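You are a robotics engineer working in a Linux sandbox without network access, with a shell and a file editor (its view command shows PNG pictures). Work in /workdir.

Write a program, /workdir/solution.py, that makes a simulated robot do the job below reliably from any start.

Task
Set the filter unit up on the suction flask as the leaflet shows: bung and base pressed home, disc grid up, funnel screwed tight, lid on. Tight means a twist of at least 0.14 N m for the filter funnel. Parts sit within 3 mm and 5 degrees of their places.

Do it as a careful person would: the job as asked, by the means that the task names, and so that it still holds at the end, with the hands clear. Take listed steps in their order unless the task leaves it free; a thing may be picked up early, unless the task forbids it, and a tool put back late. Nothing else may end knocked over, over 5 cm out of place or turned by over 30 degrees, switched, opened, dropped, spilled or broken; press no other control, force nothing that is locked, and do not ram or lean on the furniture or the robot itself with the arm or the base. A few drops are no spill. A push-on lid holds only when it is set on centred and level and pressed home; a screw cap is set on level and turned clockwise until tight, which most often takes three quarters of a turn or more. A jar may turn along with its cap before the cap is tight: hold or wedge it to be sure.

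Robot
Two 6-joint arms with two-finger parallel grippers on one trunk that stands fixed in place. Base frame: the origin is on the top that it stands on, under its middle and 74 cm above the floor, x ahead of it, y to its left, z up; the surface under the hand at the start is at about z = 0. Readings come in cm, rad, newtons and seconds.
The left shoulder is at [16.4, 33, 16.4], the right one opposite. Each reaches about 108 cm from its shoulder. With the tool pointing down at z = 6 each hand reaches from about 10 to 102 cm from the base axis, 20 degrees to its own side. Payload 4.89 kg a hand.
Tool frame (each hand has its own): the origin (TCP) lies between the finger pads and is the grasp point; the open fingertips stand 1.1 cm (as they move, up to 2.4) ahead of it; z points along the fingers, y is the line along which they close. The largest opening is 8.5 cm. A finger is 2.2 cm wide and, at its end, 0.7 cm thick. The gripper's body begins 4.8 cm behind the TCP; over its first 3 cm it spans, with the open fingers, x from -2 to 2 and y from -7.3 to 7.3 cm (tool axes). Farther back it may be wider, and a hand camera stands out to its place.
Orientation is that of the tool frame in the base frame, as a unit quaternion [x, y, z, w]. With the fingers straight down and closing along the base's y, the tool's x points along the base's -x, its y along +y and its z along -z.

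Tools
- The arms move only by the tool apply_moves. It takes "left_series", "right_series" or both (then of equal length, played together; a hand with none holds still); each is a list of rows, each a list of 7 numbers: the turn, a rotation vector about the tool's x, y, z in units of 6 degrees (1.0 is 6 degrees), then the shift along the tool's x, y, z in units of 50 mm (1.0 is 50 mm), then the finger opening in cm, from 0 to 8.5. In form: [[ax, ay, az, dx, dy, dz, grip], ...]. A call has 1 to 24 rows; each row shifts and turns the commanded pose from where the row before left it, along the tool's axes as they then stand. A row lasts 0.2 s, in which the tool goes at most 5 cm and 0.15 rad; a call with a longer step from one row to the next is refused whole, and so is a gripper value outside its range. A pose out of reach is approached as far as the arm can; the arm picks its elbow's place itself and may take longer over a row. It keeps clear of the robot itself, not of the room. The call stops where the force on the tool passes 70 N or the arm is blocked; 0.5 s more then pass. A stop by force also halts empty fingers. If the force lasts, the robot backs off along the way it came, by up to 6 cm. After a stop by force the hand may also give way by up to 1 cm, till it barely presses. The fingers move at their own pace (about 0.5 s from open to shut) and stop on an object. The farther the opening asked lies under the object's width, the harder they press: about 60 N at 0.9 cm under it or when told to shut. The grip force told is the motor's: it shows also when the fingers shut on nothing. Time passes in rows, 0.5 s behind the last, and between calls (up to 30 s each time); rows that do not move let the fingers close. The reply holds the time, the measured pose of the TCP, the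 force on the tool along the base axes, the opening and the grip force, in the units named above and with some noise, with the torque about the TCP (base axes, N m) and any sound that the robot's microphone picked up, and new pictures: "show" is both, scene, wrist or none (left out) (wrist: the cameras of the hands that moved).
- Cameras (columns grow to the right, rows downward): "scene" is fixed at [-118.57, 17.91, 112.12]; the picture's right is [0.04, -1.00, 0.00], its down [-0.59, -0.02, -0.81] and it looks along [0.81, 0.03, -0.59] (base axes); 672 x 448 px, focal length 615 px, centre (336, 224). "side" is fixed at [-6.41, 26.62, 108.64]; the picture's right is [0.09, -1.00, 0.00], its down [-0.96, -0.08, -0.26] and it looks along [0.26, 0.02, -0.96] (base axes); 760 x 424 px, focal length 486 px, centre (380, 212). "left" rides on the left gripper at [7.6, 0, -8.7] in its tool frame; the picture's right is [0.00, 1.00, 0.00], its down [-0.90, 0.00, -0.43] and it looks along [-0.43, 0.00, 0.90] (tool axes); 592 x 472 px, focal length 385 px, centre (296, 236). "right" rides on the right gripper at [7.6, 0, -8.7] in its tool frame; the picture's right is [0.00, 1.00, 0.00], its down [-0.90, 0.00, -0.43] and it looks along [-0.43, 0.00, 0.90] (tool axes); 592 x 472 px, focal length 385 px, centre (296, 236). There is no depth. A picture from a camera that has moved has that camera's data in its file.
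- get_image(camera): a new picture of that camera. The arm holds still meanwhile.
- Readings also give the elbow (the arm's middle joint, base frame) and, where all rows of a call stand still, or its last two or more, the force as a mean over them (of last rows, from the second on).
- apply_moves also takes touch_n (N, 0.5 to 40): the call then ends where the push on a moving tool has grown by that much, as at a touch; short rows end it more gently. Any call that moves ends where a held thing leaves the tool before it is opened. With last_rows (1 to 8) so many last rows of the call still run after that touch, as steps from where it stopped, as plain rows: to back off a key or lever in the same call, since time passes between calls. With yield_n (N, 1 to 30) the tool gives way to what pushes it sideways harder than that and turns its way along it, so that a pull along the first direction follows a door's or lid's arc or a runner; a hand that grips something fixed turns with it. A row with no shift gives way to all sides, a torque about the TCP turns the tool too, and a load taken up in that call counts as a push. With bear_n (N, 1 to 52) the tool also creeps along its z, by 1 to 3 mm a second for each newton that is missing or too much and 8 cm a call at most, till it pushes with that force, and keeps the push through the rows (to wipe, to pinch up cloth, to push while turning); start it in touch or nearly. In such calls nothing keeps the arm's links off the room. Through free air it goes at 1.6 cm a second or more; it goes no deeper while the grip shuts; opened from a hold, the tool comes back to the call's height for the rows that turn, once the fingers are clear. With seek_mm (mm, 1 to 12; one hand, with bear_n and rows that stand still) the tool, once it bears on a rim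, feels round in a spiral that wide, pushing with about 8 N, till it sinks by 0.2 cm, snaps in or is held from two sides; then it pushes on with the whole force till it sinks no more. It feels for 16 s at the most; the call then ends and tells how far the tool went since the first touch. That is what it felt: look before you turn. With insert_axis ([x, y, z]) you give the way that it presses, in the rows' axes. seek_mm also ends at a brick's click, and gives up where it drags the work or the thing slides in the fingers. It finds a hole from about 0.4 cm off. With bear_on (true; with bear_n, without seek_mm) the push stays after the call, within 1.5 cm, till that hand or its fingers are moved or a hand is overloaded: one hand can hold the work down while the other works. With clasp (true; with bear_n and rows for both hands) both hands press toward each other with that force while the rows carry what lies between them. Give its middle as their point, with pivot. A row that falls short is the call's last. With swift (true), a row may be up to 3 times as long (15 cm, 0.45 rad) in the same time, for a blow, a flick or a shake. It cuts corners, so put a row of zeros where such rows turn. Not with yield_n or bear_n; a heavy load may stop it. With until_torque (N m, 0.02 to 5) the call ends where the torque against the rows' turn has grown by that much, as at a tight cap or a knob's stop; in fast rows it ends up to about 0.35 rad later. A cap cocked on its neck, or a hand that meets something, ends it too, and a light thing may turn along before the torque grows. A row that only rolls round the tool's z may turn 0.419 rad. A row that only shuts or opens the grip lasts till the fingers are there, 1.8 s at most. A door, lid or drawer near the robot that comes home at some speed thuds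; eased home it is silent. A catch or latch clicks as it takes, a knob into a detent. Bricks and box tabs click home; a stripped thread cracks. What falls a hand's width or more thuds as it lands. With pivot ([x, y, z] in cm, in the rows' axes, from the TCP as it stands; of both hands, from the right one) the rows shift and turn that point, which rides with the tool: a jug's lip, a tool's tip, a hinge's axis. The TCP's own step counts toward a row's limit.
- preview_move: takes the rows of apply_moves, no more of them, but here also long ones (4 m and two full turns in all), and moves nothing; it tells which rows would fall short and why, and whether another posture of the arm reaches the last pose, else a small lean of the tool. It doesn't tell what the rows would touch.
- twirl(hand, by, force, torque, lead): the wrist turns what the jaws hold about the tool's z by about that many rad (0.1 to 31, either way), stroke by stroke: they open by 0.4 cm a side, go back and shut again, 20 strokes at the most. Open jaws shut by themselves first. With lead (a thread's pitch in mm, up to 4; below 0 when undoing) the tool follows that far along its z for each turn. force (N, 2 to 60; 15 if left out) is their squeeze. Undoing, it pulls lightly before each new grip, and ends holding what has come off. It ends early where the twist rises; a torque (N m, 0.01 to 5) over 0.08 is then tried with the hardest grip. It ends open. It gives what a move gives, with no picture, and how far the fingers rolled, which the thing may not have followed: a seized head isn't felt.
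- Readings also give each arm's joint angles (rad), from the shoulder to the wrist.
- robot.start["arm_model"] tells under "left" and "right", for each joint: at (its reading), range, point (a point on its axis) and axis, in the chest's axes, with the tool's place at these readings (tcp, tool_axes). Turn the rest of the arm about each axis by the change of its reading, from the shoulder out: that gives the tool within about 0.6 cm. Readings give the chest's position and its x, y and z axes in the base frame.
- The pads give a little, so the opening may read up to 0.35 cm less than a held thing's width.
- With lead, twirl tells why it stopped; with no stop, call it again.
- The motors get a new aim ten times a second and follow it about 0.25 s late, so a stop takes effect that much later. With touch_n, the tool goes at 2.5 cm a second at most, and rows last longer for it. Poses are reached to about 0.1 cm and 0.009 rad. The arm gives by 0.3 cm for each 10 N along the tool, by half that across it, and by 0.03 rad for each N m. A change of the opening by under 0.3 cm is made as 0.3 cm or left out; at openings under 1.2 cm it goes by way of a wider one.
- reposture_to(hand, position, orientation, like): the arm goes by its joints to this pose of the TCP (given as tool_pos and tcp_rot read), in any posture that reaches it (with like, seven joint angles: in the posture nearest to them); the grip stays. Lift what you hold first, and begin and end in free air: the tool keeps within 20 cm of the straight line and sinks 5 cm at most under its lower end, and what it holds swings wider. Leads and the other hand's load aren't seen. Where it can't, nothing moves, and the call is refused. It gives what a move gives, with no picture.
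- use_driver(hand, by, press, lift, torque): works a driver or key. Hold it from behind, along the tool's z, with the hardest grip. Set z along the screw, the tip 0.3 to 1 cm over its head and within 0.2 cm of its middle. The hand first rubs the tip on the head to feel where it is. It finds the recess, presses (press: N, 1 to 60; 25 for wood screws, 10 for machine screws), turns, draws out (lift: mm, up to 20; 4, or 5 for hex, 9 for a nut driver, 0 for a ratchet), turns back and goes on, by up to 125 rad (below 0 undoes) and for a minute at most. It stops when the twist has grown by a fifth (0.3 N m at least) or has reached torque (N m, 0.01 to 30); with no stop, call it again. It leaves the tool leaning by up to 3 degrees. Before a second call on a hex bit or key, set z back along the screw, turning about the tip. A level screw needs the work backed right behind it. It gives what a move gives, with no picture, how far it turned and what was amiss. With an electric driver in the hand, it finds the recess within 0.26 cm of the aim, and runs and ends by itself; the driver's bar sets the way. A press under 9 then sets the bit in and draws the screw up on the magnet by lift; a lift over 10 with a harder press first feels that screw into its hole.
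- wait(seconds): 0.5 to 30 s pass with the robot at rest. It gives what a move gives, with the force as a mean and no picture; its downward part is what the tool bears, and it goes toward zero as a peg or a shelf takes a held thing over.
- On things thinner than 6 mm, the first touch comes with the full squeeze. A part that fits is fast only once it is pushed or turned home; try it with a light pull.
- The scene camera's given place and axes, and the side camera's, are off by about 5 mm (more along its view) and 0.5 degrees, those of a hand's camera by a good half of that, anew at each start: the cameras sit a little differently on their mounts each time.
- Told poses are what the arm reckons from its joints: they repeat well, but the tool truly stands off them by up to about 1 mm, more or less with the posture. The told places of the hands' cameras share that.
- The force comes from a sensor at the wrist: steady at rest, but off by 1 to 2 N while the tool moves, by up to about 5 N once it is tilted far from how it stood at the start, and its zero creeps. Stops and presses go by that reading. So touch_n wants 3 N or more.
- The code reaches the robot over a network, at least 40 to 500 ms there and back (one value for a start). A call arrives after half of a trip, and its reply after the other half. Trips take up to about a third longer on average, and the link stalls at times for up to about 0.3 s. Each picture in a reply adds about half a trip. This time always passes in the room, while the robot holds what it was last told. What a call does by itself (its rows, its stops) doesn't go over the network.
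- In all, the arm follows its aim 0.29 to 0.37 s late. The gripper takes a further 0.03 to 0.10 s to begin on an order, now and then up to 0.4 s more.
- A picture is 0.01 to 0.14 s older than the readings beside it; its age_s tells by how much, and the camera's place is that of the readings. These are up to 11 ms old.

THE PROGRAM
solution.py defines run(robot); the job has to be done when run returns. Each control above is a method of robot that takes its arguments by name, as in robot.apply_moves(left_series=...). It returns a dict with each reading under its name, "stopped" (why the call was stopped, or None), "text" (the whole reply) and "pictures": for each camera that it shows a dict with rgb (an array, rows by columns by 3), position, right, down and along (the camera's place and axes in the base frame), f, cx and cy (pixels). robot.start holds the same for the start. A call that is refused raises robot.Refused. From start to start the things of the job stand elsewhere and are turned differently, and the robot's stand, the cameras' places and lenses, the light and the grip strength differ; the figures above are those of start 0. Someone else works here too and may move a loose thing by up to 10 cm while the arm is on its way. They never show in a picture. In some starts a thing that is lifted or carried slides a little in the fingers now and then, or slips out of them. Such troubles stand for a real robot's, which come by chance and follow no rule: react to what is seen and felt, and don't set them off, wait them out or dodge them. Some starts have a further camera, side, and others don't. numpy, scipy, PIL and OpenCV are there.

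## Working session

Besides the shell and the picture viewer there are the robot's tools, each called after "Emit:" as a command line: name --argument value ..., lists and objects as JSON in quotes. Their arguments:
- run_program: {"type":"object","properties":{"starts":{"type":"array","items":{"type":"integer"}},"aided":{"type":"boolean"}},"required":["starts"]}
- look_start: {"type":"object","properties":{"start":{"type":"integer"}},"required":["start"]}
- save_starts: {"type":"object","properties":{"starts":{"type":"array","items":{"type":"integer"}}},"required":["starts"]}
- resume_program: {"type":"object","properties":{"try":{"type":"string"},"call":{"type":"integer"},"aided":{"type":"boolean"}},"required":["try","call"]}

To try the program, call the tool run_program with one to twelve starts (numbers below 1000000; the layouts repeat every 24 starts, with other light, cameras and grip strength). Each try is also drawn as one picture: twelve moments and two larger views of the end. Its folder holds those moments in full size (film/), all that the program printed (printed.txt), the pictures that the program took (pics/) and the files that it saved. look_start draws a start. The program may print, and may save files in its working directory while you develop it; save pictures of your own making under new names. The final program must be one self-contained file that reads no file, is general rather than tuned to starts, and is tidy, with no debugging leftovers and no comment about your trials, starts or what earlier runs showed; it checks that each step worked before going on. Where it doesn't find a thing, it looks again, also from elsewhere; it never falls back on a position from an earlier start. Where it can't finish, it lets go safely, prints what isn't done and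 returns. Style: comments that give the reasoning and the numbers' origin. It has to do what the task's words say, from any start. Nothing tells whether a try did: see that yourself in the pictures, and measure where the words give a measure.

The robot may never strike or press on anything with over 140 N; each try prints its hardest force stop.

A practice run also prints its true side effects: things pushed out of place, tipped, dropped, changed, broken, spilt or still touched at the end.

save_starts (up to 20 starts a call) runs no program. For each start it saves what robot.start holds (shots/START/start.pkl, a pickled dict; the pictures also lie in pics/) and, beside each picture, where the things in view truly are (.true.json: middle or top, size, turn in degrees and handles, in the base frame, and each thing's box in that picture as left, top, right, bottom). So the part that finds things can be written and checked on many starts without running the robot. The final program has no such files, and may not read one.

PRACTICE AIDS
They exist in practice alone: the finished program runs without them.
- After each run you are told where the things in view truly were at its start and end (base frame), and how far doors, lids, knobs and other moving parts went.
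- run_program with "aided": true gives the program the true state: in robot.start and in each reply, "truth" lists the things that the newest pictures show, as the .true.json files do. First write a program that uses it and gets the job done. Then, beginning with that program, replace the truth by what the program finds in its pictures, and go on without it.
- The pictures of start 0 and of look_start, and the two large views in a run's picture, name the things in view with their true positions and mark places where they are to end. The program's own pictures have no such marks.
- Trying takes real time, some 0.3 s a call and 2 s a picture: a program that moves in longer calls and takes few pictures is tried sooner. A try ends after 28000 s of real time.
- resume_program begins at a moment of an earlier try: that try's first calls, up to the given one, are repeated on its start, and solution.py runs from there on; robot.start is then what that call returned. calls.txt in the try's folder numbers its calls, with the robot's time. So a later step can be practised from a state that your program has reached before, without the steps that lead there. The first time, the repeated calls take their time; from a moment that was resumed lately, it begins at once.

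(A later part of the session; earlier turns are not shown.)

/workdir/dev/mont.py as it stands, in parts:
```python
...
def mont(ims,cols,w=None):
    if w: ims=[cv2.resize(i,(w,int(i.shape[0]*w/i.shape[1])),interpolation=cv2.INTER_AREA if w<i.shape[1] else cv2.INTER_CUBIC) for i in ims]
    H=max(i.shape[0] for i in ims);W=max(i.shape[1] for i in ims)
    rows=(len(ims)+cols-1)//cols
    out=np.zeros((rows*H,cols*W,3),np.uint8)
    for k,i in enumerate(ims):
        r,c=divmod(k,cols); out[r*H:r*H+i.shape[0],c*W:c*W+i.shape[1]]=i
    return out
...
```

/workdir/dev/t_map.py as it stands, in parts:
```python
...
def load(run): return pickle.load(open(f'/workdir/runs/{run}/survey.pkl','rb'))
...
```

```bash
cd /workdir; cat src/50_fit.py src/52_parts.py src/54_find.py
```

```text
# ---------------------------------------------------------------------------
# Fitting the outline of a known shape to the edges in pictures.
# ---------------------------------------------------------------------------

class Solid:
    """A solid of revolution, given in (radius, height).

    rims are the circles that show as edges, walls the lines whose silhouettes
    do, and sections the polygons that can't be seen through.
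    """

    GRAIN = 0.02

    def __init__(self, rims, walls, sections):
        self.rims, self.walls = np.array(rims, float), np.array(walls, float)
        self.sections = [np.array(section, float) for section in sections]
        mask = np.zeros((int(27 / self.GRAIN), int(5 / self.GRAIN)), np.uint8)
        for section in self.sections:
            cv2.fillPoly(mask, [np.rint((section + [0, 1]) / self.GRAIN).astype(np.int32)], 1)
        self.mask = cv2.erode(mask, np.ones((5, 5), np.uint8)) > 0      # no rim hides itself

    @classmethod
    def stacked(cls, solids, heights):
        pairs = [(solid, np.array([0, z])) for solid, z in zip(solids, heights)]
        return cls(np.vstack([s.rims + up for s, up in pairs]),
                   np.vstack([s.walls + up for s, up in pairs]),
                   [section + up for s, up in pairs for section in s.sections])

    def hides(self, points, eye):
        ray = points[:, None] + unit(eye - points)[:, None] * np.arange(0.08, 4, 0.04)[:, None] ** 2
        rows = np.clip(np.rint((ray[..., 2] + 1) / self.GRAIN), 0, len(self.mask) - 1)
        columns = np.minimum(np.rint(norm(ray[..., :2]) / self.GRAIN), self.mask.shape[1] - 1)
        return self.mask[rows.astype(int), columns.astype(int)].any(1)

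    def outline(self, eye):
        """Points on the edges that show from eye, and the edges' directions there."""
        spacing = np.clip(norm(eye) / 70, 0.25, 0.5)
        points, tangents = [], []
        for r, z in self.rims:
            out = np.array([heading(a) for a in circle(int(2 * np.pi * r / spacing) + 1)])
            points.append(r * out + z * Z)
            tangents.append(np.cross(Z, out))
        for (r0, z0), (r1, z1) in self.walls:
            cosine = (r0 + (r1 - r0) / (z1 - z0) * (eye[2] - z0)) / max(norm(eye[:2]), 1e-3)
            for side in (-1, 1) if abs(cosine) < 0.97 else ():
                out = heading(np.arctan2(eye[1], eye[0]) + side * np.arccos(cosine))
                edge = straight_edge(r0 * out + z0 * Z, r1 * out + z1 * Z, spacing * 0.7)
                points.append(edge[0])
                tangents.append(edge[1])
        points, tangents = np.vstack(points), np.vstack(tangents)
        shown = ~self.hides(points, eye)
        return points[shown], tangents[shown]


def straight_edge(a, b, spacing):
    count = int(norm(b - a) / spacing) + 1
    return a + np.outer((np.arange(count) + 0.5) / count, b - a), np.tile(unit(b - a), (count, 1))


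class Fingers:
    """The edges of both pads and their carriers that the hand's own camera sees."""

    # x, then y from the pad's face, then z from the tip.
    EDGES = np.array([[[-1.1, 0, -3.4], [-1.1, 0, -0.6]],
                      [[-0.6, 0, 0], [0.6, 0, 0]],
                      [[0.92, 0.1, -0.11], [0.92, 0.6, -0.11]],
                      [[1.1, 0.65, -3.6], [1.1, 0.65, -1.0]],
                      [[1.1, 0.135, -3.6], [1.1, 0.135, -0.6]],
                      [[1.1, 0.2, -3.75], [1.1, 0.6, -3.75]]])

    def __init__(self, opening):
        self.tip = np.array([0, opening / 2, fingertip(opening)])

    def outline(self, eye):
        edges = [straight_edge(*(ends + self.tip) * [1, side, 1], 0.05 * np.sqrt(norm(ends[1] - ends[0])))
                 for ends in self.EDGES for side in (-1, 1)]
        return tuple(np.vstack(column) for column in zip(*edges))


class Edges:
    """The edges of one view."""

    def __init__(self, view):
        self.smooth = cv2.GaussianBlur(view.rgb.astype(np.float32), (0, 0), 0.8)
        gx, gy = (cv2.Sobel(self.smooth, -1, *order, scale=1 / 8) for order in ((1, 0), (0, 1)))
        xx, yy, xy = (cv2.GaussianBlur((a * b).sum(2), (0, 0), 1.2)
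                      for a, b in ((gx, gx), (gy, gy), (gx, gy)))
        self.grain = np.percentile(xx + yy, 35) + 0.1
        # The gradient's direction at twice its angle, so that its sign drops out.
        self.bearing = np.dstack([xx - yy, 2 * xy]) / (xx + yy + 8 * self.grain)[..., None]

    def agreement(self, pixels, normals):
        """Near 1 on a clear edge with that normal, 0 on plain ground, -1 across an edge."""
        nx, ny = normals[..., 0], normals[..., 1]
        bearing = sample(self.bearing, pixels)
        return bearing[..., 0] * (nx * nx - ny * ny) + bearing[..., 1] * 2 * nx * ny

    def nearest(self, pixels, normals, reach):
        """How far along each normal the likeliest edge lies, and how clear it is (0 to 1)."""
        steps = np.arange(-2 * reach - 1.5, 2 * reach + 1.6, 0.5)
        across = pixels[:, None] + steps[:, None] * normals[:, None]
        along = (normals[:, ::-1] * [1, -1])[:, None]
        profile = sum(sample(self.smooth, across + t * along) for t in (-2, -1, 0, 1, 2)) / 5
        slope = norm(profile[:, 2:] - profile[:, :-2])
        before, at, after, steps = slope[:, :-2], slope[:, 1:-1], slope[:, 2:], steps[2:-2]
        peak = (at >= before) & (at > after)
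        choice = np.argmax(peak * np.sqrt(at) * np.exp(-0.5 * (steps / reach) ** 2), 1)
        before, at, after, peak = (a[np.arange(len(a)), choice] for a in (before, at, after, peak))
        fine = np.clip(0.25 * (before - after) / np.minimum(before - 2 * at + after, -1e-6), -0.3, 0.3)
        return steps[choice] + fine, peak * at ** 2 / (at ** 2 + 8 * self.grain)


class Fit:
    """The pose of a shape that suits the views best, near a guess.

    spread tells how far the guess may be off: three shifts along the axes of
    the frame about, then three turns round them; 0 holds one fixed. others are
    the (solid, pose) pairs that may hide it. support is the share of the
    outline that lies on edges, and count how many of its points show.
    """

    def __init__(self, shape, guess, about, spread, views, others=(), samples=1500, polish=True):
        self.shape, self.guess, self.about = shape, guess, about
        self.spread, self.views, self.others = np.array(spread, float), views, others
        results = self.search(samples)
        if polish:
            results = [self.refine(start) for start in [np.zeros(6)] + [r[2] for r in results]]
        self.support, self.count, self.offset = max(
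            results, key=lambda result: result[0] - 0.003 * np.sum(result[2] ** 2))
        self.pose = self.motion(self.offset) @ guess

    def motion(self, offsets):
        """The moves that offsets stand for; these are counted in spreads."""
        twists = offsets * self.spread
        local = np.tile(np.eye(4), twists.shape[:-1] + (1, 1))
        local[..., :3, :3] = Rotation.from_rotvec(twists[..., 3:]).as_matrix()
        local[..., :3, 3] = twists[..., :3]
        return self.about @ local @ inv(self.about)

    def outlines(self, offset):
        """For each view: the points that show, their pixels and their normals."""
        pose = self.motion(offset) @ self.guess
        for view in self.views:
            points, tangents = self.shape.outline(apply(inv(pose), view.eye))
            points, tangents = apply(pose, points), tangents @ pose[:3, :3].T
            shown = view.shows(points)
            for solid, place in self.others:
                shown[shown] = ~solid.hides(apply(inv(place), points[shown]), apply(inv(place), view.eye))
            if shown.any():
                pixels = view.project(points[shown])
                along = unit(view.project((points + 0.05 * tangents)[shown]) - pixels)
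                yield view, points[shown], pixels, along[:, ::-1] * [1, -1]

    @staticmethod
    def moved(view, motions, points):
        return view.project(points @ motions[:, :3, :3].transpose(0, 2, 1) + motions[:, None, :3, 3])

    def search(self, samples):
        """The best few of many random offsets, each with its rough support and count."""
        offsets = np.random.default_rng(0).uniform(-2, 2, (samples, 6)) * (self.spread > 0)
        motions, score, count = self.motion(offsets), np.zeros(samples), 0
        for view, points, _, normals in self.outlines(np.zeros(6)):
            some = slice(None, None, len(points) // 120 + 1)
            pixels = self.moved(view, motions, points[some])
            score += view.edges.agreement(pixels, normals[some]).mean(1) * len(points)
            count += len(points)
        results = []
        for _ in range(3):
            best = np.argmax(score)
            results.append((score[best] / max(count, 20), count, offsets[best]))
            score[norm(offsets - offsets[best]) < 0.5] = -count
        return results

    def refine(self, offset):
        """Gauss-Newton steps onto the nearest edges, looking less far each time."""
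        for reach in (3.0, 2.5, 2.0, 1.5, 1.2, 1.0, 1.0):
            matrix, pull, hits = np.eye(6), -offset, []
            nudges = self.motion(offset + 0.01 * np.eye(6)) @ inv(self.motion(offset))
            for view, points, pixels, normals in self.outlines(offset):
                slopes = np.sum((self.moved(view, nudges, points) - pixels) * normals, 2) / 0.01
                misses, clear = view.edges.nearest(pixels, normals, reach)
                aligned = view.edges.agreement((pixels + misses[:, None] * normals)[None], normals)[0]
                weights = clear * (aligned > 0) / (1 + (misses / (0.7 * reach)) ** 2) ** 2
                # Neighbouring points err together, so that each counts as good to only 2 px.
                matrix += slopes * weights @ slopes.T / 4
                pull = pull + slopes @ (weights * misses) / 4
                hits += list(np.clip(1.5 * aligned, 0, 1) * clear * (np.abs(misses) < 1.3))
            offset = offset + np.linalg.solve(matrix, pull)
        return sum(hits) / max(len(hits), 20), len(hits), offset


def mount_of(views, opening):
    """Where a hand camera truly sits in the frame that it is told to have, by its own fingers."""
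    # The fingers keep their place in the picture, so the mean washes out all else.
    mean = View(views[0].name, np.mean([view.rgb for view in views], 0), CAMERA,
                views[0].focal, views[0].centre, np.zeros((0, 4)))
    fit = Fit(Fingers(opening), np.eye(4), CAMERA, [0.3] * 3 + [0.3 * DEG] * 3, [mean], samples=6000)
    return inv(CAMERA) @ inv(fit.pose) @ CAMERA, fit.support
# ---------------------------------------------------------------------------
# The parts, as measured in close-up pictures. Each stands as it is assembled,
# with its foot at height 0.
# ---------------------------------------------------------------------------

class Part:
    """A part of the unit.

    profile is its outside in (radius, height), and hollow goes on from there
    round the inside. rests are the tilts of its axis, in degrees, at which it
    can lie on the bench: one for each side of its convex hull.
    """

    def __init__(self, name, colour, profile, hollow, rims, rests, opaque=None):
        self.name, self.colour, self.rests = name, colour, rests
        self.profile = np.array(profile, float)
        self.radius, self.height = self.profile.max(0)
        self.walls = [(a, b) for a, b in zip(profile, profile[1:]) if b[1] - a[1] > 0.25]
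        self.solid = Solid(rims, self.walls, [profile + hollow] if opaque is None else opaque)

    def middle(self, pose):
        return apply(pose, self.height / 2 * Z)

    def resting(self, spot, tilt, yaw):
        """Its pose on the bench, with its middle over spot."""
        axis = np.sin(tilt) * heading(yaw) + np.cos(tilt) * Z
        lift = np.max(self.profile @ [np.sin(tilt), -np.cos(tilt)])
        return frame(flat(spot - self.height / 2 * axis) + lift * Z, axis)

    def cylinders(self, pose):
        return [cylinder(apply(pose, z0 * Z), apply(pose, z1 * Z), max(r0, r1))
                for (r0, z0), (r1, z1) in self.walls]


FLASK = Part("flask", None,
             profile=[(4.35, 0), (4.35, 0.2), (4.35, 0.4), (4.34, 0.6), (2.02, 7.4), (2.0, 10.6),
                      (2.12, 10.6), (2.12, 11.0)],
             hollow=[], opaque=[], rests=[0],
             rims=[(4.35, 0.5), (2.12, 11.0), (1.7, 11.0)])
BUNG = Part("bung", "blue",
            profile=[(1.48, 0), (1.76, 1.3), (2.1, 1.3), (2.1, 2.7)],
            hollow=[(0.66, 2.7), (0.48, 2.4), (0.48, 0)], rests=[0, 64.5, 90, 180],
            rims=[(2.1, 2.7), (0.66, 2.7), (2.1, 1.3), (1.48, 0)])
BASE = Part("base", "orange",
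            profile=[(0.34, 0), (0.485, 0.2), (0.485, 4.6), (1.1, 4.6), (1.1, 5.2), (2.74, 5.8),
                     (2.76, 7.0), (2.45, 7.0), (2.45, 8.2)],
            hollow=[(2.12, 8.2), (2.12, 7.8), (0, 7.8), (0, 0)], rests=[90, 67.5, 105, 180],
            rims=[(2.44, 8.2), (2.12, 8.2), (2.74, 7.0), (2.74, 5.8), (1.1, 4.6), (0.34, 0)])
DISC = Part("disc", "white",
            profile=[(2.05, 0), (2.05, 0.9)], hollow=[(0, 0.9), (0, 0)], rests=[0, 90, 180],
            rims=[(1.99, 0.9), (2.05, 0)])
FUNNEL = Part("funnel", "orange",
              profile=[(2.88, 0), (2.88, 1.98), (2.42, 2.45), (2.73, 7.8)], hollow=[],
              opaque=[[(2.53, 0), (2.88, 0), (2.88, 1.98), (2.42, 2.45), (1.8, 2.45), (2.53, 1.5)]],
              rests=[91, 0, 180],
              rims=[(2.73, 7.8), (2.57, 7.8), (2.88, 1.98), (2.88, 0), (2.53, 0)])
LID = Part("lid", "white",
           profile=[(2.2, 0), (2.4, 0.6), (2.85, 0.6), (2.85, 1.0), (0.8, 1.0), (0.8, 2.6)],
           hollow=[(0, 2.6), (0, 0)], rests=[0, 142, 180],
           rims=[(2.85, 1.0), (2.85, 0.6), (0.75, 2.6), (2.2, 0)])
PARTS = [FLASK, BUNG, BASE, DISC, FUNNEL, LID]
# ---------------------------------------------------------------------------
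# Finding a part on the bench.
# ---------------------------------------------------------------------------

IN_HOLDER = 0.6     # how high the base's foot is when its stem stands in the holder


def colour_masks(view):
    """Where the picture is blue, orange or white; the grey bench gives the camera's cast."""
    logs = np.log(view.edges.smooth + 8)
    red, green, blue = np.moveaxis(logs - np.median(logs - logs[..., 1:2], axis=(0, 1)), 2, 0)
    # White is what is lighter than the bench round about, the dark robot left out.
    bench = (~view.robot_mask() & (np.abs(red - blue) < 0.15)).astype(np.float32)
    around = cv2.blur(green * bench, (181, 181)) / (cv2.blur(bench, (181, 181)) + 1e-6)
    masks = {"blue": blue - red > 0.45,
             "orange": (red - blue > 0.28) & (red - green < 0.55) & (red > green),
             "white": (green > around + 0.15) & (np.abs(red - blue) < 0.2)}
    return {name: mask.astype(np.float32) for name, mask in masks.items()}


def ring(radius, height, count):
    return np.array([radius * heading(a) + height * Z for a in circle(count)])


def ring_votes(view, places, radius, height):
    """How well a level circle lies on edges, at nine spots within each cell."""
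    nudges = np.array([[x, y, 0] for x in (-1, 0, 1) for y in (-1, 0, 1)]) / 3
    rim = ring(radius, height, 20)
    points = places[:, None] + rim
    along = view.project(points + np.cross(Z, rim) / 50) - view.project(points)
    normals = unit(along)[..., ::-1] * [1, -1]
    return np.array([view.edges.agreement(view.project(points + nudge), normals).mean(1)
                     for nudge in nudges]).T


def colour_votes(view, places, colour, height):
    """How much more of a colour there is at each place than round about it."""
    inner, outer = (sample(view.colours[colour], view.project(places[:, None] + ring(radius, height, 12)))
                    for radius in (1.3, 6.0))
    return (inner.mean(1) - outer.mean(1))[:, None]


def likely_spots(views, region, cues, least):
    """The peaks of some cues' votes, averaged over the views that show them."""
    total, count = np.zeros((*GRID_SIZE[:2], 9)), np.full(GRID_SIZE[:2], 0.5)
    for view, (votes, *settings) in itertools.product(views, cues):
        shown = covered(view, PLACES + settings[-1] * Z) & region
        if shown.any():
            total[shown] += votes(view, PLACES[shown], *settings)
            count[shown] += 1
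    score = total.max(2) / count
    spots = []
    while score.max() > least and len(spots) < 4:
        spots.append(PLACES.reshape(-1, 3)[np.argmax(score)])
        score[within(5, spots[-1])] = 0
    return spots


def painted(part, pose, views):
    """The share of the part's body that shows its colour."""
    if part is DISC:
        # Only its grid face is white.
        points = ring(1.3, part.height, 12)
        facing = [view for view in views if angle(view.eye - pose[:3, 3], pose[:3, 2]) < 1.35]
        if not facing:
            return 1 - max(painted_at(apply(pose, points), colour, views)
                           for colour in ("blue", "orange", "white"))
        views = facing
    else:
        points = np.vstack([ring(0.35 * (r0 + r1), (z0 + z1) / 2, 8) for (r0, z0), (r1, z1) in part.walls])
    return painted_at(apply(pose, points), part.colour, views) if part.colour else 1.0


def painted_at(points, colour, views):
    values = np.concatenate([sample(view.colours[colour], view.project(points)[None])[0][view.shows(points)]
                             for view in views])
    return values.sum() / max(len(values), 1)


def lies(pose):
    return abs(pose[2, 2]) < 0.95


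def fit_on_bench(part, guess, views, off, turned, others=(), samples=1500, polish=True):
    """Refines a resting pose that may be off by so many cm and turned by so many rad."""
    about = frame(part.middle(guess), Z, pose_heading(guess))
    spread = [off, off, 0.06, 0, 0.015 * lies(guess), turned * lies(guess)]
    fit = Fit(part.solid, guess, about, spread, views, others, samples, polish)
    fit.merit = fit.support * min(1.0, 1.25 * painted(part, fit.pose, views))
    return fit


def pose_heading(pose):
    return unit(flat(pose[:3, 2])) if lies(pose) else X


def best_views(views, point, heights, most):
    """The few views that show the surroundings of a point nearest and most completely."""
    around = point + ring(3.5, 2, 8)
    worth = [np.mean(covered(view, around) & ~screened(around, view.eye, heights)) ** 2
             / norm(view.eye - point) for view in views]
    return [views[k] for k in np.argsort(worth)[::-1][:most] if worth[k] > 0.004]


def screened(points, eye, heights):
    """Which of these points near the bench top have something tall between them and the eye."""
    slope = (eye - points) / (eye[2] - points[..., 2:])
    return np.any([heights[cells((points + slope * (z - points[..., 2:]))[..., :2])] > z
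                   for z in np.arange(12, min(26, eye[2]), 2)], 0)


def sightings(part, views, region, heights):
    """The poses in a region that the part may have, as fits, the likeliest first."""
    spots = []
    if part.colour:
        spots += likely_spots(views, region, [(colour_votes, part.colour, min(part.height, 3.5))], 0.2)
    if part is BASE:
        spots += likely_spots(views, region, [(colour_votes, part.colour, IN_HOLDER + 7.5)], 0.6)
    # Glass and the disc's grey back have no colour to go by.
    if part is FLASK:
        spots += likely_spots(views, region, [(ring_votes, *rim) for rim in part.solid.rims[[0, 0, 1]]], 0.1)
    if part is DISC:
        spots += likely_spots(views, region, [(ring_votes, 2.0, part.height)], 0.2)
    found = []
    for spot in spots:
        near = best_views(views, spot, heights, 4)
        if not near:
            continue
        guesses = [part.resting(spot, tilt * DEG, yaw) for tilt in part.rests
                   for yaw in circle(12 if tilt % 180 else 1)]
        if part is BASE:
            # Its colour centres on its head, not on its middle.
            guesses = [shift(-2 * flat(guess[:3, 2])) @ guess for guess in guesses]
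            guesses.append(shift(spot + IN_HOLDER * Z))
        rough = [fit_on_bench(part, guess, near[:3], 0.7, 0.15, samples=500, polish=False)
                 for guess in guesses]
        fits = [fit_on_bench(part, fit.pose, near, 0.25, 0.06, samples=300)
                for fit in sorted(rough, key=lambda fit: -fit.merit)[:4]]
        found.append(max(fits, key=lambda fit: fit.merit))
    return sorted(found, key=lambda fit: -fit.merit)
```

```bash
cd /workdir; cat src/60_rig.py src/70_survey.py; cat dev/s_survey.py dev/lib.py dev/t_find.py
```

```text
# ---------------------------------------------------------------------------
# Driving the robot.
# ---------------------------------------------------------------------------

def balls_along(cylinders):
    return np.array([np.r_[c[:3] + t * c[3:6], c[7]] for c in cylinders
                     for t in np.linspace(-c[6], c[6], int(2 * c[6] / c[7]) + 3)[1:-1]])


FIXED_BALLS = balls_along(MAST + COLUMN["left"] + COLUMN["right"])


class Rig:
    """The robot's calls and its latest readings, in terms of poses."""

    def __init__(self, robot):
        self.robot, self.readings = robot, robot.start
        self.grip = {hand: WIDE_OPEN for hand in HANDS}
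        self.mount = {}     # for each hand camera, its true pose in the frame of the told one
        self.fixed_cameras = [name for name in robot.start["pictures"] if name not in HANDS]
        self.latest, self.sounds = {}, []

    def joints(self, hand):
        return np.delete(self.readings[hand + "_joint angles"], 2)      # the third is a dummy

    def pose(self, hand):
        pose = shift(self.readings[hand + "_tool_pos"])
        pose[:3, :3] = Rotation.from_quat(self.readings[hand + "_tcp_rot"]).as_matrix()
        return pose

    def opening(self, hand):
        return float(np.clip(self.readings[hand + "_opening"], 0, WIDE_OPEN))

    def force(self, hand):
        return np.array(self.readings[hand + "_force"])

    def balls(self, **postures):
        """The whole robot as it stands, or with an arm in another posture."""
        balls = [FIXED_BALLS]
        for hand in HANDS:
            centres, radii = robot_balls(hand, postures.get(hand, self.joints(hand)),
                                         gripper_balls(self.opening(hand)))
            balls.append(np.c_[centres[0], radii])
        return np.vstack(balls)

    def look(self, camera):
        shot = self.robot.get_image(camera=camera)["pictures"][camera]
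        view = View(camera, np.ascontiguousarray(shot["rgb"], np.uint8),
                    frame(shot["position"], shot["along"], shot["right"]), float(shot["f"]),
                    np.array([shot["cx"], shot["cy"]]) - 0.5, self.balls())    # pixels count from 0
        view.pose = view.told @ self.mount.get(camera, np.eye(4))
        self.latest[camera] = view
        return view

    def rows(self, hand, steps):
        return [[*map(float, rotvec(step) / (6 * DEG)), *map(float, step[:3, 3] / 5.0),
                 float(self.grip[hand])] for step in steps]

    def send(self, hand, steps, **options):
        """One call, of steps that each begin where the last ends. Gives why it stopped, or None."""
        self.readings = self.robot.apply_moves(**{hand + "_series": self.rows(hand, steps)}, **options)
        self.sounds += [text for text in self.readings["text"].split("\n") if text.startswith("heard")]
        return self.readings["stopped"]

    def follow(self, hand, poses):
        """Through free air along the poses. A last row at rest lets the arm catch up."""
        poses = [self.pose(hand), *poses, poses[-1]]
        steps = [inv(a) @ b for a, b in zip(poses, poses[1:])]
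        for k in range(0, len(steps), 24):
            stopped = self.send(hand, steps[k:k + 24])
            if stopped:
                raise Setback(stopped)
            if norm(self.pose(hand)[:3, 3] - poses[min(k + 24, len(steps))][:3, 3]) > 1.0:
                raise Setback("the arm fell short of its aim")

    def straight(self, hand, goal, stride=2.0):
        change = inv(self.pose(hand)) @ goal
        steps = int(max(norm(change[:3, 3]) / stride, norm(rotvec(change)) / 0.1)) + 1
        self.follow(hand, line(self.pose(hand), goal, steps))

    def along(self, hand, corners):
        """Along a route, coming to rest at each corner so that none is cut."""
        for a, b in zip(corners, corners[1:]):
            poses = [self.pose(hand)]
            fine = tool_poses(hand, between(a, b, 0.4))
            for pose in fine[:-1]:
                # Rows stay under the limits of 5 cm and 0.15 rad.
                step = inv(poses[-1]) @ pose
                if norm(step[:3, 3]) > 3.8 or np.trace(step) < 2 + 2 * np.cos(0.105):
                    poses.append(pose)
            self.follow(hand, poses[1:] + [fine[-1]])

    def set_grip(self, hand, opening):
        self.grip[hand] = float(np.clip(opening, 0, WIDE_OPEN))
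        return self.send(hand, [np.eye(4)] * 2)
# ---------------------------------------------------------------------------
# Looking the bench over.
# ---------------------------------------------------------------------------

LOOKOUT = 72.0      # height of the wrist while surveying: the fingers stay 20 cm above a leaflet


def covered(view, points):
    """Which points a view shows well inside its picture, and near enough to make things out."""
    return view.shows(points, 25) & (norm(points - view.eye) < 85)


def pan_toward(hand, point):
    """About the first joint's angle that brings the hand over a point."""
    offset = point * MIRROR[hand][:3] - SHOULDER
    return np.arctan2(offset[1], offset[0]) - 0.3


def stations(hand, pans):
    """Triples of tool poses, a few cm apart, that need no turn of the first joint between."""
    triples = []
    # At the third and fourth of these the upper arm stands upright, where it meets nothing.
    wrists = [(14, LOOKOUT), (26, LOOKOUT), (35, LOOKOUT + 14), (43, LOOKOUT), (58, LOOKOUT)]
    for pan, (reach, height), bearing, lean in itertools.product(
            pans, wrists, circle(8), (0.05, 0.45, 0.8)):
        out = heading(pan) * MIRROR[hand][:3]
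        side = heading(pan + np.pi / 2) * MIRROR[hand][:3]
        gaze = np.sin(lean) * heading(bearing) - np.cos(lean) * Z
        pose = frame(np.zeros(3), gaze, heading(bearing + np.pi / 2)) @ inv(CAMERA)
        wrist = flat(shoulder_of(hand)) + WRIST_SIDE * side + reach * out + height * Z
        pose[:3, 3] = wrist + TOOL_LINK * pose[:3, 2]
        triples.append([pose, shift(5.5 * out) @ pose, shift(7 * Z - 2 * out) @ pose])
    return np.array(triples)


class Survey:
    """Takes the hand cameras to wherever they show the most of what is still to be seen."""

    def __init__(self, rig, bench, space_of):
        self.rig, self.bench, self.space_of = rig, bench, space_of
        self.views, self.times_seen = [], np.zeros(GRID_SIZE[:2])

    def needs(self, wanted):
        """Sample points on ground not seen as often as wanted, and in doubtful space; and weights."""
        ground = np.clip(wanted - self.times_seen, 0, 2)[::4, ::4] * 16
        # A small patch of doubt beside a shoulder keeps the whole arm from turning.
        matters = wanted ** 2 + 12 * sum(within(24, shoulder_of(hand)) for hand in HANDS)
        air = self.bench.suspect(self.bench.measured()) * 0.7 ** self.bench.tries
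        air = (air * matters[..., None])[::2, ::2, ::4] * [2, 1, 0.5]
        return (np.vstack([PLACES[::4, ::4][ground > 0], VOXELS[::2, ::2, ::4][air > 0.6]]),
                np.r_[ground[ground > 0], air[air > 0.6]])

    def offers(self, space, points, weights, toward):
        """The stations that would show enough, each with its worth."""
        hand, now = space.hand, self.rig.joints(space.hand)
        facing = pan_toward(hand, toward)
        pans = [now[0], *np.arange(min(now[0], facing - 0.9), max(now[0], facing + 1.0), 0.45)]
        triples = stations(hand, pans)
        joints, room = space.rate(triples)
        fit = room > min(0.3, space.clearance(now) - 0.05)
        trial = copy.copy(self.rig.latest[hand])
        for poses, q in zip(triples[fit], joints[fit]):
            trial.pose, trial.balls = poses[0] @ CAMERA, self.rig.balls(**{hand: q[0]})
            gain = weights @ covered(trial, points)
            if gain > 150 and not any(norm(view.eye - trial.eye) < 10 and angle(
                    view.pose[:3, 2], trial.pose[:3, 2]) < 0.3 for view in self.views):
                yield gain / (1 + norm((q[0] - now) * LEVER) / 600), space, q

    def visit_best(self, wanted, toward):
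        """One more station; False if none helps."""
        rig, needs = self.rig, self.needs(wanted)
        offers = [offer for hand in HANDS for offer in self.offers(self.space_of(hand), *needs, toward)]
        for _, space, triple in sorted(offers, key=lambda offer: -offer[0]):
            route = Route(space, rig.joints(space.hand), triple[0], 2.5)
            if route.free(route.start, route.goal):
                views = []
                for joints in triple:
                    rig.along(space.hand, [rig.joints(space.hand), joints])
                    views.append(rig.look(space.hand))
                self.bench.add(views)
                self.views.append(views[0])
                self.times_seen += covered(views[0], PLACES)
                return True
        return False

    def cover(self, wanted, most, toward):
        """Visits stations until each cell was seen as often as wanted says."""
        for _ in range(most):
            if not self.visit_best(wanted, toward):
                break
        for camera in self.rig.fixed_cameras:
            self.bench.look_through(self.rig.look(camera))
import sys; sys.path.insert(0,'/workdir/dev')
from exp import *
def run(robot):
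    t0=time.time()
    rig=Rig(robot); allv=[]
    look=rig.look
    def look2(c): v=look(c); allv.append(v); return v
    rig.look=look2
    bench=BenchMap(rig.balls())
    for h in HANDS:
        P=rig.pose(h); P[2,3]=LOOKOUT-TOOL_LINK; rig.straight(h,P,4); bench.look_through(rig.look(h))
    for c in rig.fixed_cameras: bench.look_through(rig.look(c))
    v=rig.latest['scene']; focus=v.at_height(v.centre,8.)
    wanted=within(40,focus)*1.+within(60,focus)
    hf=[bench.measured]; obs=[]; Hs=[]; ns=[]; js=[]
    sv=Survey(rig,bench,lambda h:Space(h,rig.joints(OTHER[h]),obs,distance_field(hf[0]()),8.5))
    def note(): Hs.append(bench.heights()); ns.append(len(sv.views)); js.append({h:rig.joints(h) for h in HANDS})
    sv.cover(wanted,9); note(); hf[0]=bench.heights
    try:
        note()
        T={t['name']:t for t in robot.start['truth']+robot.get_image(camera='side')['truth']}
        if NAMES['flask'] in T:
            c=flat(np.array(T[NAMES['flask']]['centre'])); obs+=[cylinder(c,c+9*Z,5),cylinder(c,c+11*Z,2.5)]; bench.forget(obs)
        bench.flask_found=True
        sv.cover(wanted,8,focus)
    except Setback as e: print('SETBACK',e)
    note()
    pickle.dump(dict(views=allv,stations=sv.views,bench=bench,js=js,Hs=Hs,focus=focus,ns=ns,seen=sv.times_seen,op={h:rig.readings[h+'_opening'] for h in HANDS}),open('survey.pkl','wb'))
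    print(ns,''.join(v.name[0] for v in sv.views),round(time.time()-t0),round(time.process_time()))
import glob as _g
for _f in sorted(_g.glob('/workdir/src/*.py')):
    exec(compile(open(_f).read(),_f,'exec'),globals())
from t_map import *
def true_pose(k,T):
    t=T[NAMES[k]]; ax=heading(t['yaw']*DEG)*(1 if k=='funnel' else -1) if t['tilt']>45 else Z
    c=np.array(t['centre'])-ax*t['size'][2]/2
    if k=='flask': c-=.25*heading(t['yaw']*DEG)
    if t['tilt']<45: c[2]=t['foot_top_z'][0]
    return frame(c,ax)
def prep(s):
    S=load(runof(s))
    for h in HANDS:
        V=[v for v in S['views'] if v.name==h]; M=mount_of(V,8.5)[0]
        for v in V: v.pose=v.told@M
    return S
def one(s):
    try: S=prep(s)
    except IndexError: return ''
    T=truth(s); H=S['bench'].measured(); region=within(75,S['focus'])&(ndimage.grey_erosion(H,3)<13); o=f'{s:2d}'; t=time.time()
    for p in PARTS:
        if len(sys.argv)>2 and p.name not in sys.argv[2]: continue
        F=sightings(p,S['stations'],region,H); P=true_pose(p.name,T)
        good=[f for f in F if norm(p.middle(f.pose)-p.middle(P))<3]; bad=[f for f in F if f not in good]
        o+=f' |{p.name[:2]} '+('%.2f %.1f %3.0f'%(good[0].merit,norm(p.middle(good[0].pose)-p.middle(P)),angle(good[0].pose[:3,2],P[:3,2])/DEG) if good else '   MISSED   ')+(' (%.2f)'%bad[0].merit if bad else '       ')
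    return o+' %.0fs'%(time.time()-t)
if __name__=='__main__':
    from multiprocessing import Pool
    cv2.setNumThreads(1)
    for o in Pool(2).imap(one,eval(sys.argv[1])): o and print(o)
```

```bash
cd /workdir; cat dev/t_map.py dev/exp.py dev/mont.py; ls runs | tail -5; df -h . | tail -1; free -g
```

```text
import sys,os; sys.path.insert(0,'/workdir/dev')
from exp import *
import lib, __main__
from mont import mont
def truth(start):
    T={}
    for f in glob.glob(f'/workdir/shots/{start%24}/pics/*.true.json'):
        T.update({t['name']:t for t in json.load(open(f))['things']})
    return T
def load(run): return pickle.load(open(f'/workdir/runs/{run}/survey.pkl','rb'))
def hm(H,T,views=()):
    im=cv2.applyColorMap(np.clip(H*9,0,255).astype(np.uint8),cv2.COLORMAP_TURBO); im[H==0]=255
    im=cv2.resize(im,None,fx=3,fy=3,interpolation=cv2.INTER_NEAREST)
    px=lambda p:(int((p[1]-GRID_LOW[1])*3),int((p[0]-GRID_LOW[0])*3))
    for k,n in NAMES.items():
        if n in T: cv2.circle(im,px(T[n]['centre']),8,(0,0,0),1); cv2.putText(im,k[:2],px(T[n]['centre']),0,.4,(0,0,0))
    for v in views: cv2.drawMarker(im,px(v.eye),(255,0,255),0,8); cv2.line(im,px(v.eye),px(v.at_height(v.centre,0.)),(255,0,255))
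    return im
if __name__=='__main__':
    ims=[]
    for run in sys.argv[1:]:
        S=load(run); T=truth(int(run.split('start')[1]))
        ims+=[hm(S['bench'].heights(),T,S['views'][4::3]),hm(true_heights(T),T)]
    cv2.imwrite('/workdir/v/map.png',mont(ims,2))
    cv2.imwrite('/workdir/v/sv.png',mont([v.rgb[...,::-1] for v in S['views'][:4]+S['views'][4::3]],4,400))
def runof(s):
    return sorted(os.path.dirname(f).split('/')[-1] for f in glob.glob(f'/workdir/runs/*_start{s}/survey.pkl'))[-1]
def draw(view,items,zoom=3,crop=None,gamma=.7):
    im=np.clip(255*(view.rgb[...,::-1]/255.)**gamma,0,255).astype(np.uint8); im=cv2.resize(im,None,fx=zoom,fy=zoom,interpolation=cv2.INTER_CUBIC); allp=[]
    for f in items:
        for v,pts,px,n in f.outlines(f.offset):
            if v is not view: continue
            m,c=v.edges.nearest(px,n,1.5); allp.append(px)
            for p,mm,cc in zip(px,m,c): cv2.circle(im,tuple(np.rint(((p+.5)*zoom-.5)*16).astype(int).tolist()),14,(0,255,0) if abs(mm)<1 and cc>.4 else (0,0,255),-1,cv2.LINE_AA,4)
    if crop and allp:
        p=np.vstack(allp); c=(p.min(0)+p.max(0))/2; r=max(p.max(0)-p.min(0))/2+crop
        im=cv2.getRectSubPix(im,(int(2*r*zoom),)*2,tuple(float(x) for x in np.rint(c*zoom)))
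    return im
def shot_view(s):
    class R: start=dict(s['read'],pictures={})
    rig=Rig(R); v=View(s['hand'],np.ascontiguousarray(s['rgb']),frame(s['position'],s['along'],s['right']),s['f'],np.array([s['cx'],s['cy']])-.5,rig.balls())
    v.tag=s['tag']; v.T=s['truth']; v.rig=rig; return v
def shots(r): return [shot_view(s) for s in pickle.load(open(f'/workdir/runs/{r}_start6/shots.pkl','rb'))]
# experiment harness that uses the truth
import sys,pickle,time,json,glob
sys.path.insert(0,'/workdir/dev')
from lib import *
np.set_printoptions(precision=2,suppress=True,linewidth=170)
DOWN=frame([0,0,0],-Z,-X)
CAM0=frame([7.6,0,-8.7],[-0.4316,0,0.902],Y)
def true_heights(T):
    H=np.zeros(GRID_SIZE[:2]); gx,gy=np.meshgrid(np.arange(GRID_SIZE[0])+GRID_LOW[0],np.arange(GRID_SIZE[1])+GRID_LOW[1],indexing='ij')
    for n,t in T.items():
        if n in NAMES.values(): continue
        a=t['yaw']*DEG; dx,dy=gx-t['centre'][0],gy-t['centre'][1]; u=dx*np.cos(a)+dy*np.sin(a); v=-dx*np.sin(a)+dy*np.cos(a)
        m=(abs(u)<t['size'][0]/2+.5)&(abs(v)<t['size'][1]/2+.5); h=t['foot_top_z'][1]+0*u
        if 'leaflet' in n: h=np.clip((v+10.5)*26.5/18.5,.5,26.5)
        H[m]=np.maximum(H[m],h[m])
    return H
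NAMES=dict(flask='suction flask',bung='silicone bung',base='filter base',disc='filter disc',funnel='filter funnel',lid='funnel lid')
class E:
    def __init__(s,robot,start):
        s.robot=robot; s.r=robot.start; s.shots=[]
        if 'left_tool_pos' not in s.r: s.r=robot.wait(seconds=0.5)
        s.grip={h:(0 if s.r[h+'_gripper_force']>10 else min(8.5,s.r[h+'_opening'])) for h in HANDS}
        s.T={t['name']:t for t in json.load(open(f'/workdir/shots/{start%24}/pics/000_scene.true.json'))['things']}
        s.field=distance_field(true_heights(s.T)); s.upd(robot.start); s.skip=[]; s.load=np.zeros((0,4))
    def upd(s,r): s.T.update({t['name']:t for t in r.get('truth',[])})
    def c(s,n): return np.array(s.T[NAMES[n]]['centre'])
    def yaw(s,n): return s.T[NAMES[n]]['yaw']*DEG
    def q(s,h): return np.delete(s.r[h+'_joint angles'],2)
    def pose(s,h):
        P=shift(s.r[h+'_tool_pos']); P[:3,:3]=Rotation.from_quat(s.r[h+'_tcp_rot']).as_matrix(); return P
    def space(s,h,skip=()):
        obs=[]
        for k,n in NAMES.items():
            if k in s.skip or k in skip: continue
            t=s.T[n]; ax=heading(t['yaw']*DEG) if t['tilt']>45 else Z
            obs.append(cylinder(t['centre']-ax*t['size'][2]/2,t['centre']+ax*t['size'][2]/2,t['size'][0]/2))
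        return Space(h,s.q(OTHER[h]),obs,s.field,min(8.5,max(0,s.r[h+'_opening'])),s.load)
    def rep(s,h,tag):
        r=s.r; extra=[l for l in r['text'].split('\n') if not l.startswith(('left_','right_','chest','time','left joints','right joints'))]
        print(tag,'t',r['time'],r[h+'_tool_pos'],'F',r[h+'_force'],'M',r[h+'_moment'],'op',r[h+'_opening'],r[h+'_gripper_force'],extra or '')
    def follow(s,h,poses,**kw):
        at=s.pose(h); rows=[]
        for P in poses:
            d=inv(at)@P; rows.append([*map(float,rotvec(d)/(6*DEG)),*map(float,d[:3,3]/5),s.grip[h]]); at=P
        for k in range(0,len(rows),24):
            s.r=s.robot.apply_moves(**{h+'_series':rows[k:k+24]},**kw)
            if s.r['stopped']: return False
        return True
    def go(s,h,P,step=2,tag='go',**kw):
        d=inv(s.pose(h))@P; n=int(max(norm(d[:3,3])/step,norm(rotvec(d))/.14))+1
        ok=s.follow(h,line(s.pose(h),P,n),**kw)
        if tag or not ok: s.rep(h,tag)
    def still(s,h,n=1,grip=None,tag='still',**kw):
        if grip is not None: s.grip[h]=grip
        s.r=s.robot.apply_moves(**{h+'_series':[[0,0,0,0,0,0,s.grip[h]]]*n},**kw)
        if tag: s.rep(h,tag)
    def travel(s,h,P):
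        sp=s.space(h); q=joints_for(h,P); c=sp.clearance(q)
        if c<0: print('cannot reach',P[:3,3],c); return False
        way=find_route(sp,s.q(h),q)
        if way is None: print('no way'); return False
        for a,b in zip(way,way[1:]):
            Ps=tool_poses(h,between(a,b,.5)); keep=[]; last=s.pose(h)
            for k in range(len(Ps)):
                d=inv(last)@Ps[k]
                if norm(d[:3,3])>4 or norm(rotvec(d))>.1 or k==len(Ps)-1: keep.append(Ps[k]); last=Ps[k]
            if not s.follow(h,keep): s.rep(h,'travel stopped'); return False
        if norm(s.pose(h)[:3,3]-P[:3,3])>.5: s.rep(h,'travel short')
        return True
    def pic(s,h,tag=''):
        r=s.robot.get_image(camera=h); s.upd(r)
        s.shots.append(dict(r['pictures'][h],hand=h,tag=tag,truth=dict(s.T),read={k:v for k,v in s.r.items() if k!='pictures'})); pickle.dump(s.shots,open('shots.pkl','wb'))
    def tr(s,*names):
        print('   TRUE',*[(n,t['centre'],t['yaw'],t['tilt'],t['foot_top_z']) for n in names for t in [s.T[NAMES[n]]]])
    def best(s,h,seqs,skip=()):
        q,c=s.space(h,skip).rate(seqs); sc=np.where(c>0,np.minimum(c,3)-.01*norm((np.nan_to_num(q[:,0])-s.q(h))*LEVER),-99); k=int(np.argmax(sc))
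        return k if c[k]>0 else None
    def look(s,h,target,dist,el,tag='',azs=circle(24)):
        Ps=[]
        for az in azs:
            a=np.cos(el*DEG)*heading(az)-np.sin(el*DEG)*Z
            for sg in(1,-1): Ps.append([frame(target-dist*a,a,sg*heading(az+np.pi/2))@inv(CAM0)])
        k=s.best(h,Ps)
        if k is None: print('no view',tag); return
        if s.travel(h,Ps[k][0]): s.pic(h,tag)
def probe(e,h,n,step,fmax=50):
    out=[]
    for k in range(n):
        e.go(h,shift(-step*Z)@e.pose(h),tag=''); r=e.r
        extra=[l for l in r['text'].split('\n') if not l.startswith(('left','right_','chest','time','right joints'))]
        out.append(f"{r[h+'_tool_pos'][2]:.2f}:{r[h+'_force'][2]:.0f}{extra or ''}")
        if r[h+'_force'][2]>fmax: break
    print(' '.join(out))
import sys,cv2,numpy as np
def mont(ims,cols,w=None):
    if w: ims=[cv2.resize(i,(w,int(i.shape[0]*w/i.shape[1])),interpolation=cv2.INTER_AREA if w<i.shape[1] else cv2.INTER_CUBIC) for i in ims]
    H=max(i.shape[0] for i in ims);W=max(i.shape[1] for i in ims)
    rows=(len(ims)+cols-1)//cols
    out=np.zeros((rows*H,cols*W,3),np.uint8)
    for k,i in enumerate(ims):
        r,c=divmod(k,cols); out[r*H:r*H+i.shape[0],c*W:c*W+i.shape[1]]=i
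    return out
if __name__=='__main__':
    out,cols,w=sys.argv[1],int(sys.argv[2]),int(sys.argv[3])
    ims=[]
    for f in sys.argv[4:]:
        i=cv2.imread(f); cv2.putText(i,f[-34:],(4,16),0,0.55,(0,255,255),1); ims.append(i)
    cv2.imwrite(out,mont(ims,cols,w))
022_start19
022_start20
022_start21
022_start22
022_start23
/dev/vda        252G  3.4G   78G   5% /
               total        used        free      shared  buff/cache   available
Mem:               3           0           3           0           0           3
Swap:              0           0           0
```

View /workdir/start0/pics/000_scene.png

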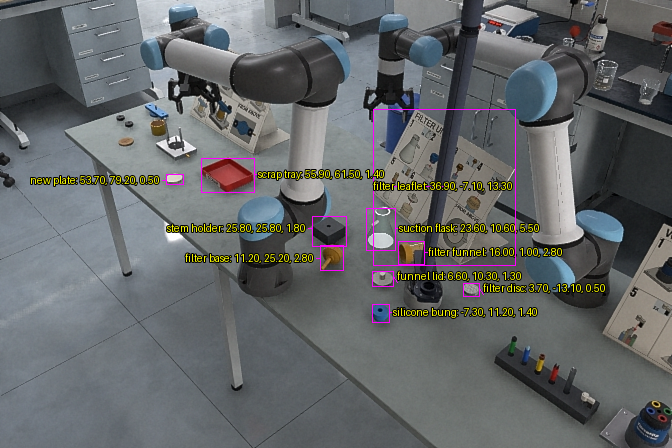

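```bash
cd /workdir; ls -t v | head -50; python3 - <<'E'
import json
for t in json.load(open('/workdir/shots/6/pics/000_scene.true.json'))['things']:
    if any(k in t['name'] for k in ('filter','flask','bung','lid','holder')): print(t)
E
```

```text
a.png
map.png
sv.png
m1.png
{'name': 'suction flask', 'centre': [50.8, -24.7, 5.5], 'size': [9.2, 8.7, 11.0], 'yaw': -121.0, 'tilt': 0, 'foot_top_z': [0.0, 11.0], 'box': [366, 219, 404, 273]}
{'name': 'filter disc', 'centre': [58.3, -46.6, 0.5], 'size': [4.1, 4.1, 0.9], 'yaw': 161.0, 'tilt': 0, 'foot_top_z': [0.0, 0.9], 'box': [295, 301, 315, 318]}
{'name': 'funnel lid', 'centre': [42.7, -37.9, 1.3], 'size': [5.7, 5.7, 2.6], 'yaw': 84.0, 'tilt': 0, 'foot_top_z': [0.0, 2.6], 'box': [306, 239, 331, 258]}
{'name': 'silicone bung', 'centre': [38.6, -18.6, 1.4], 'size': [4.2, 4.2, 2.7], 'yaw': 143.0, 'tilt': 0, 'foot_top_z': [0.0, 2.7], 'box': [378, 206, 396, 224]}
{'name': 'filter base', 'centre': [60.3, -33.1, 2.8], 'size': [5.6, 5.6, 8.2], 'yaw': -140.0, 'tilt': 90, 'foot_top_z': [0.0, 5.6], 'box': [350, 282, 390, 310]}
{'name': 'filter funnel', 'centre': [47.0, -12.5, 2.8], 'size': [5.8, 5.8, 7.8], 'yaw': -32.0, 'tilt': 91, 'foot_top_z': [-0.1, 5.8], 'box': [412, 207, 439, 247]}
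{'name': 'filter leaflet', 'centre': [38.3, -70.0, 13.3], 'size': [42.0, 19.3, 26.5], 'yaw': 129.0, 'tilt': 0, 'foot_top_z': [0.0, 26.5], 'box': [51, 127, 266, 360]}
{'name': 'stem holder', 'centre': [68.2, -54.1, 1.8], 'size': [7.0, 7.0, 3.6], 'yaw': 135.0, 'tilt': 0, 'foot_top_z': [0.0, 3.6], 'box': [260, 328, 309, 378]}
```

```bash
cd /workdir; python3 - <<'E'
import json,glob,cv2
best=[]
for f in glob.glob('shots/*/pics/*.true.json'):
    for t in json.load(open(f))['things']:
        if t['name']=='filter leaflet':
            b=t['box']; best.append(((b[2]-b[0])*(b[3]-b[1]),f,b))
best.sort(reverse=True)
import sys; sys.path.insert(0,'dev')
from mont import mont
ims=[]
for a,f,b in best[:12]:
    im=cv2.imread(f.replace('.true.json','.png')); ims.append(im)
cv2.imwrite('v/a.png',mont(ims,4,450))
E
```

```text
Traceback (most recent call last):
  File "<stdin>", line 6, in <module>
KeyError: 'box'
```

View /workdir/v/a.png

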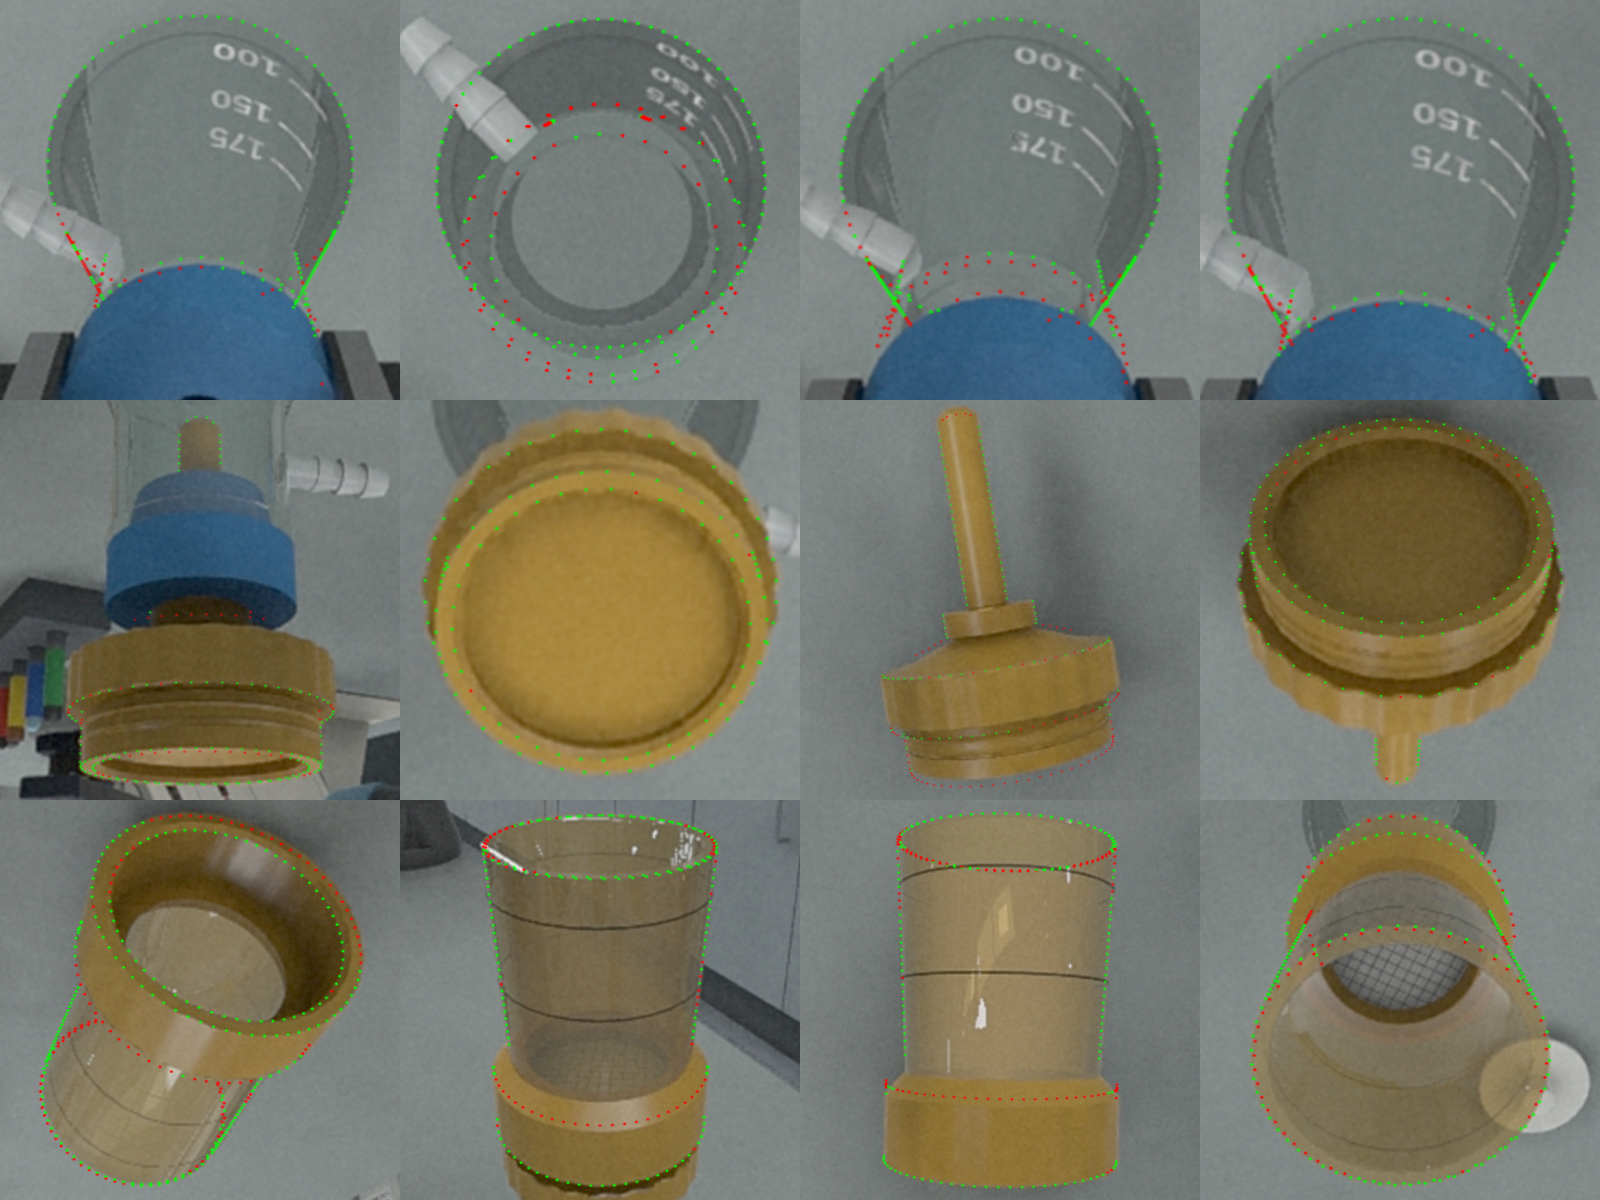

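```bash
cd /workdir; python3 - <<'E'
import json,glob,cv2
best=[]
for f in glob.glob('shots/*/pics/*.true.json'):
    for t in json.load(open(f))['things']:
        if t['name']=='filter leaflet' and 'box' in t:
            b=t['box']; best.append(((b[2]-b[0])*(b[3]-b[1]),f,b))
best.sort(reverse=True)
import sys; sys.path.insert(0,'dev')
from mont import mont
ims=[]
for a,f,b in best[:6]:
    im=cv2.imread(f.replace('.true.json','.png')); ims.append(im)
cv2.imwrite('v/leaf.png',mont(ims,3,500))
E
```

```text
(no output)
```

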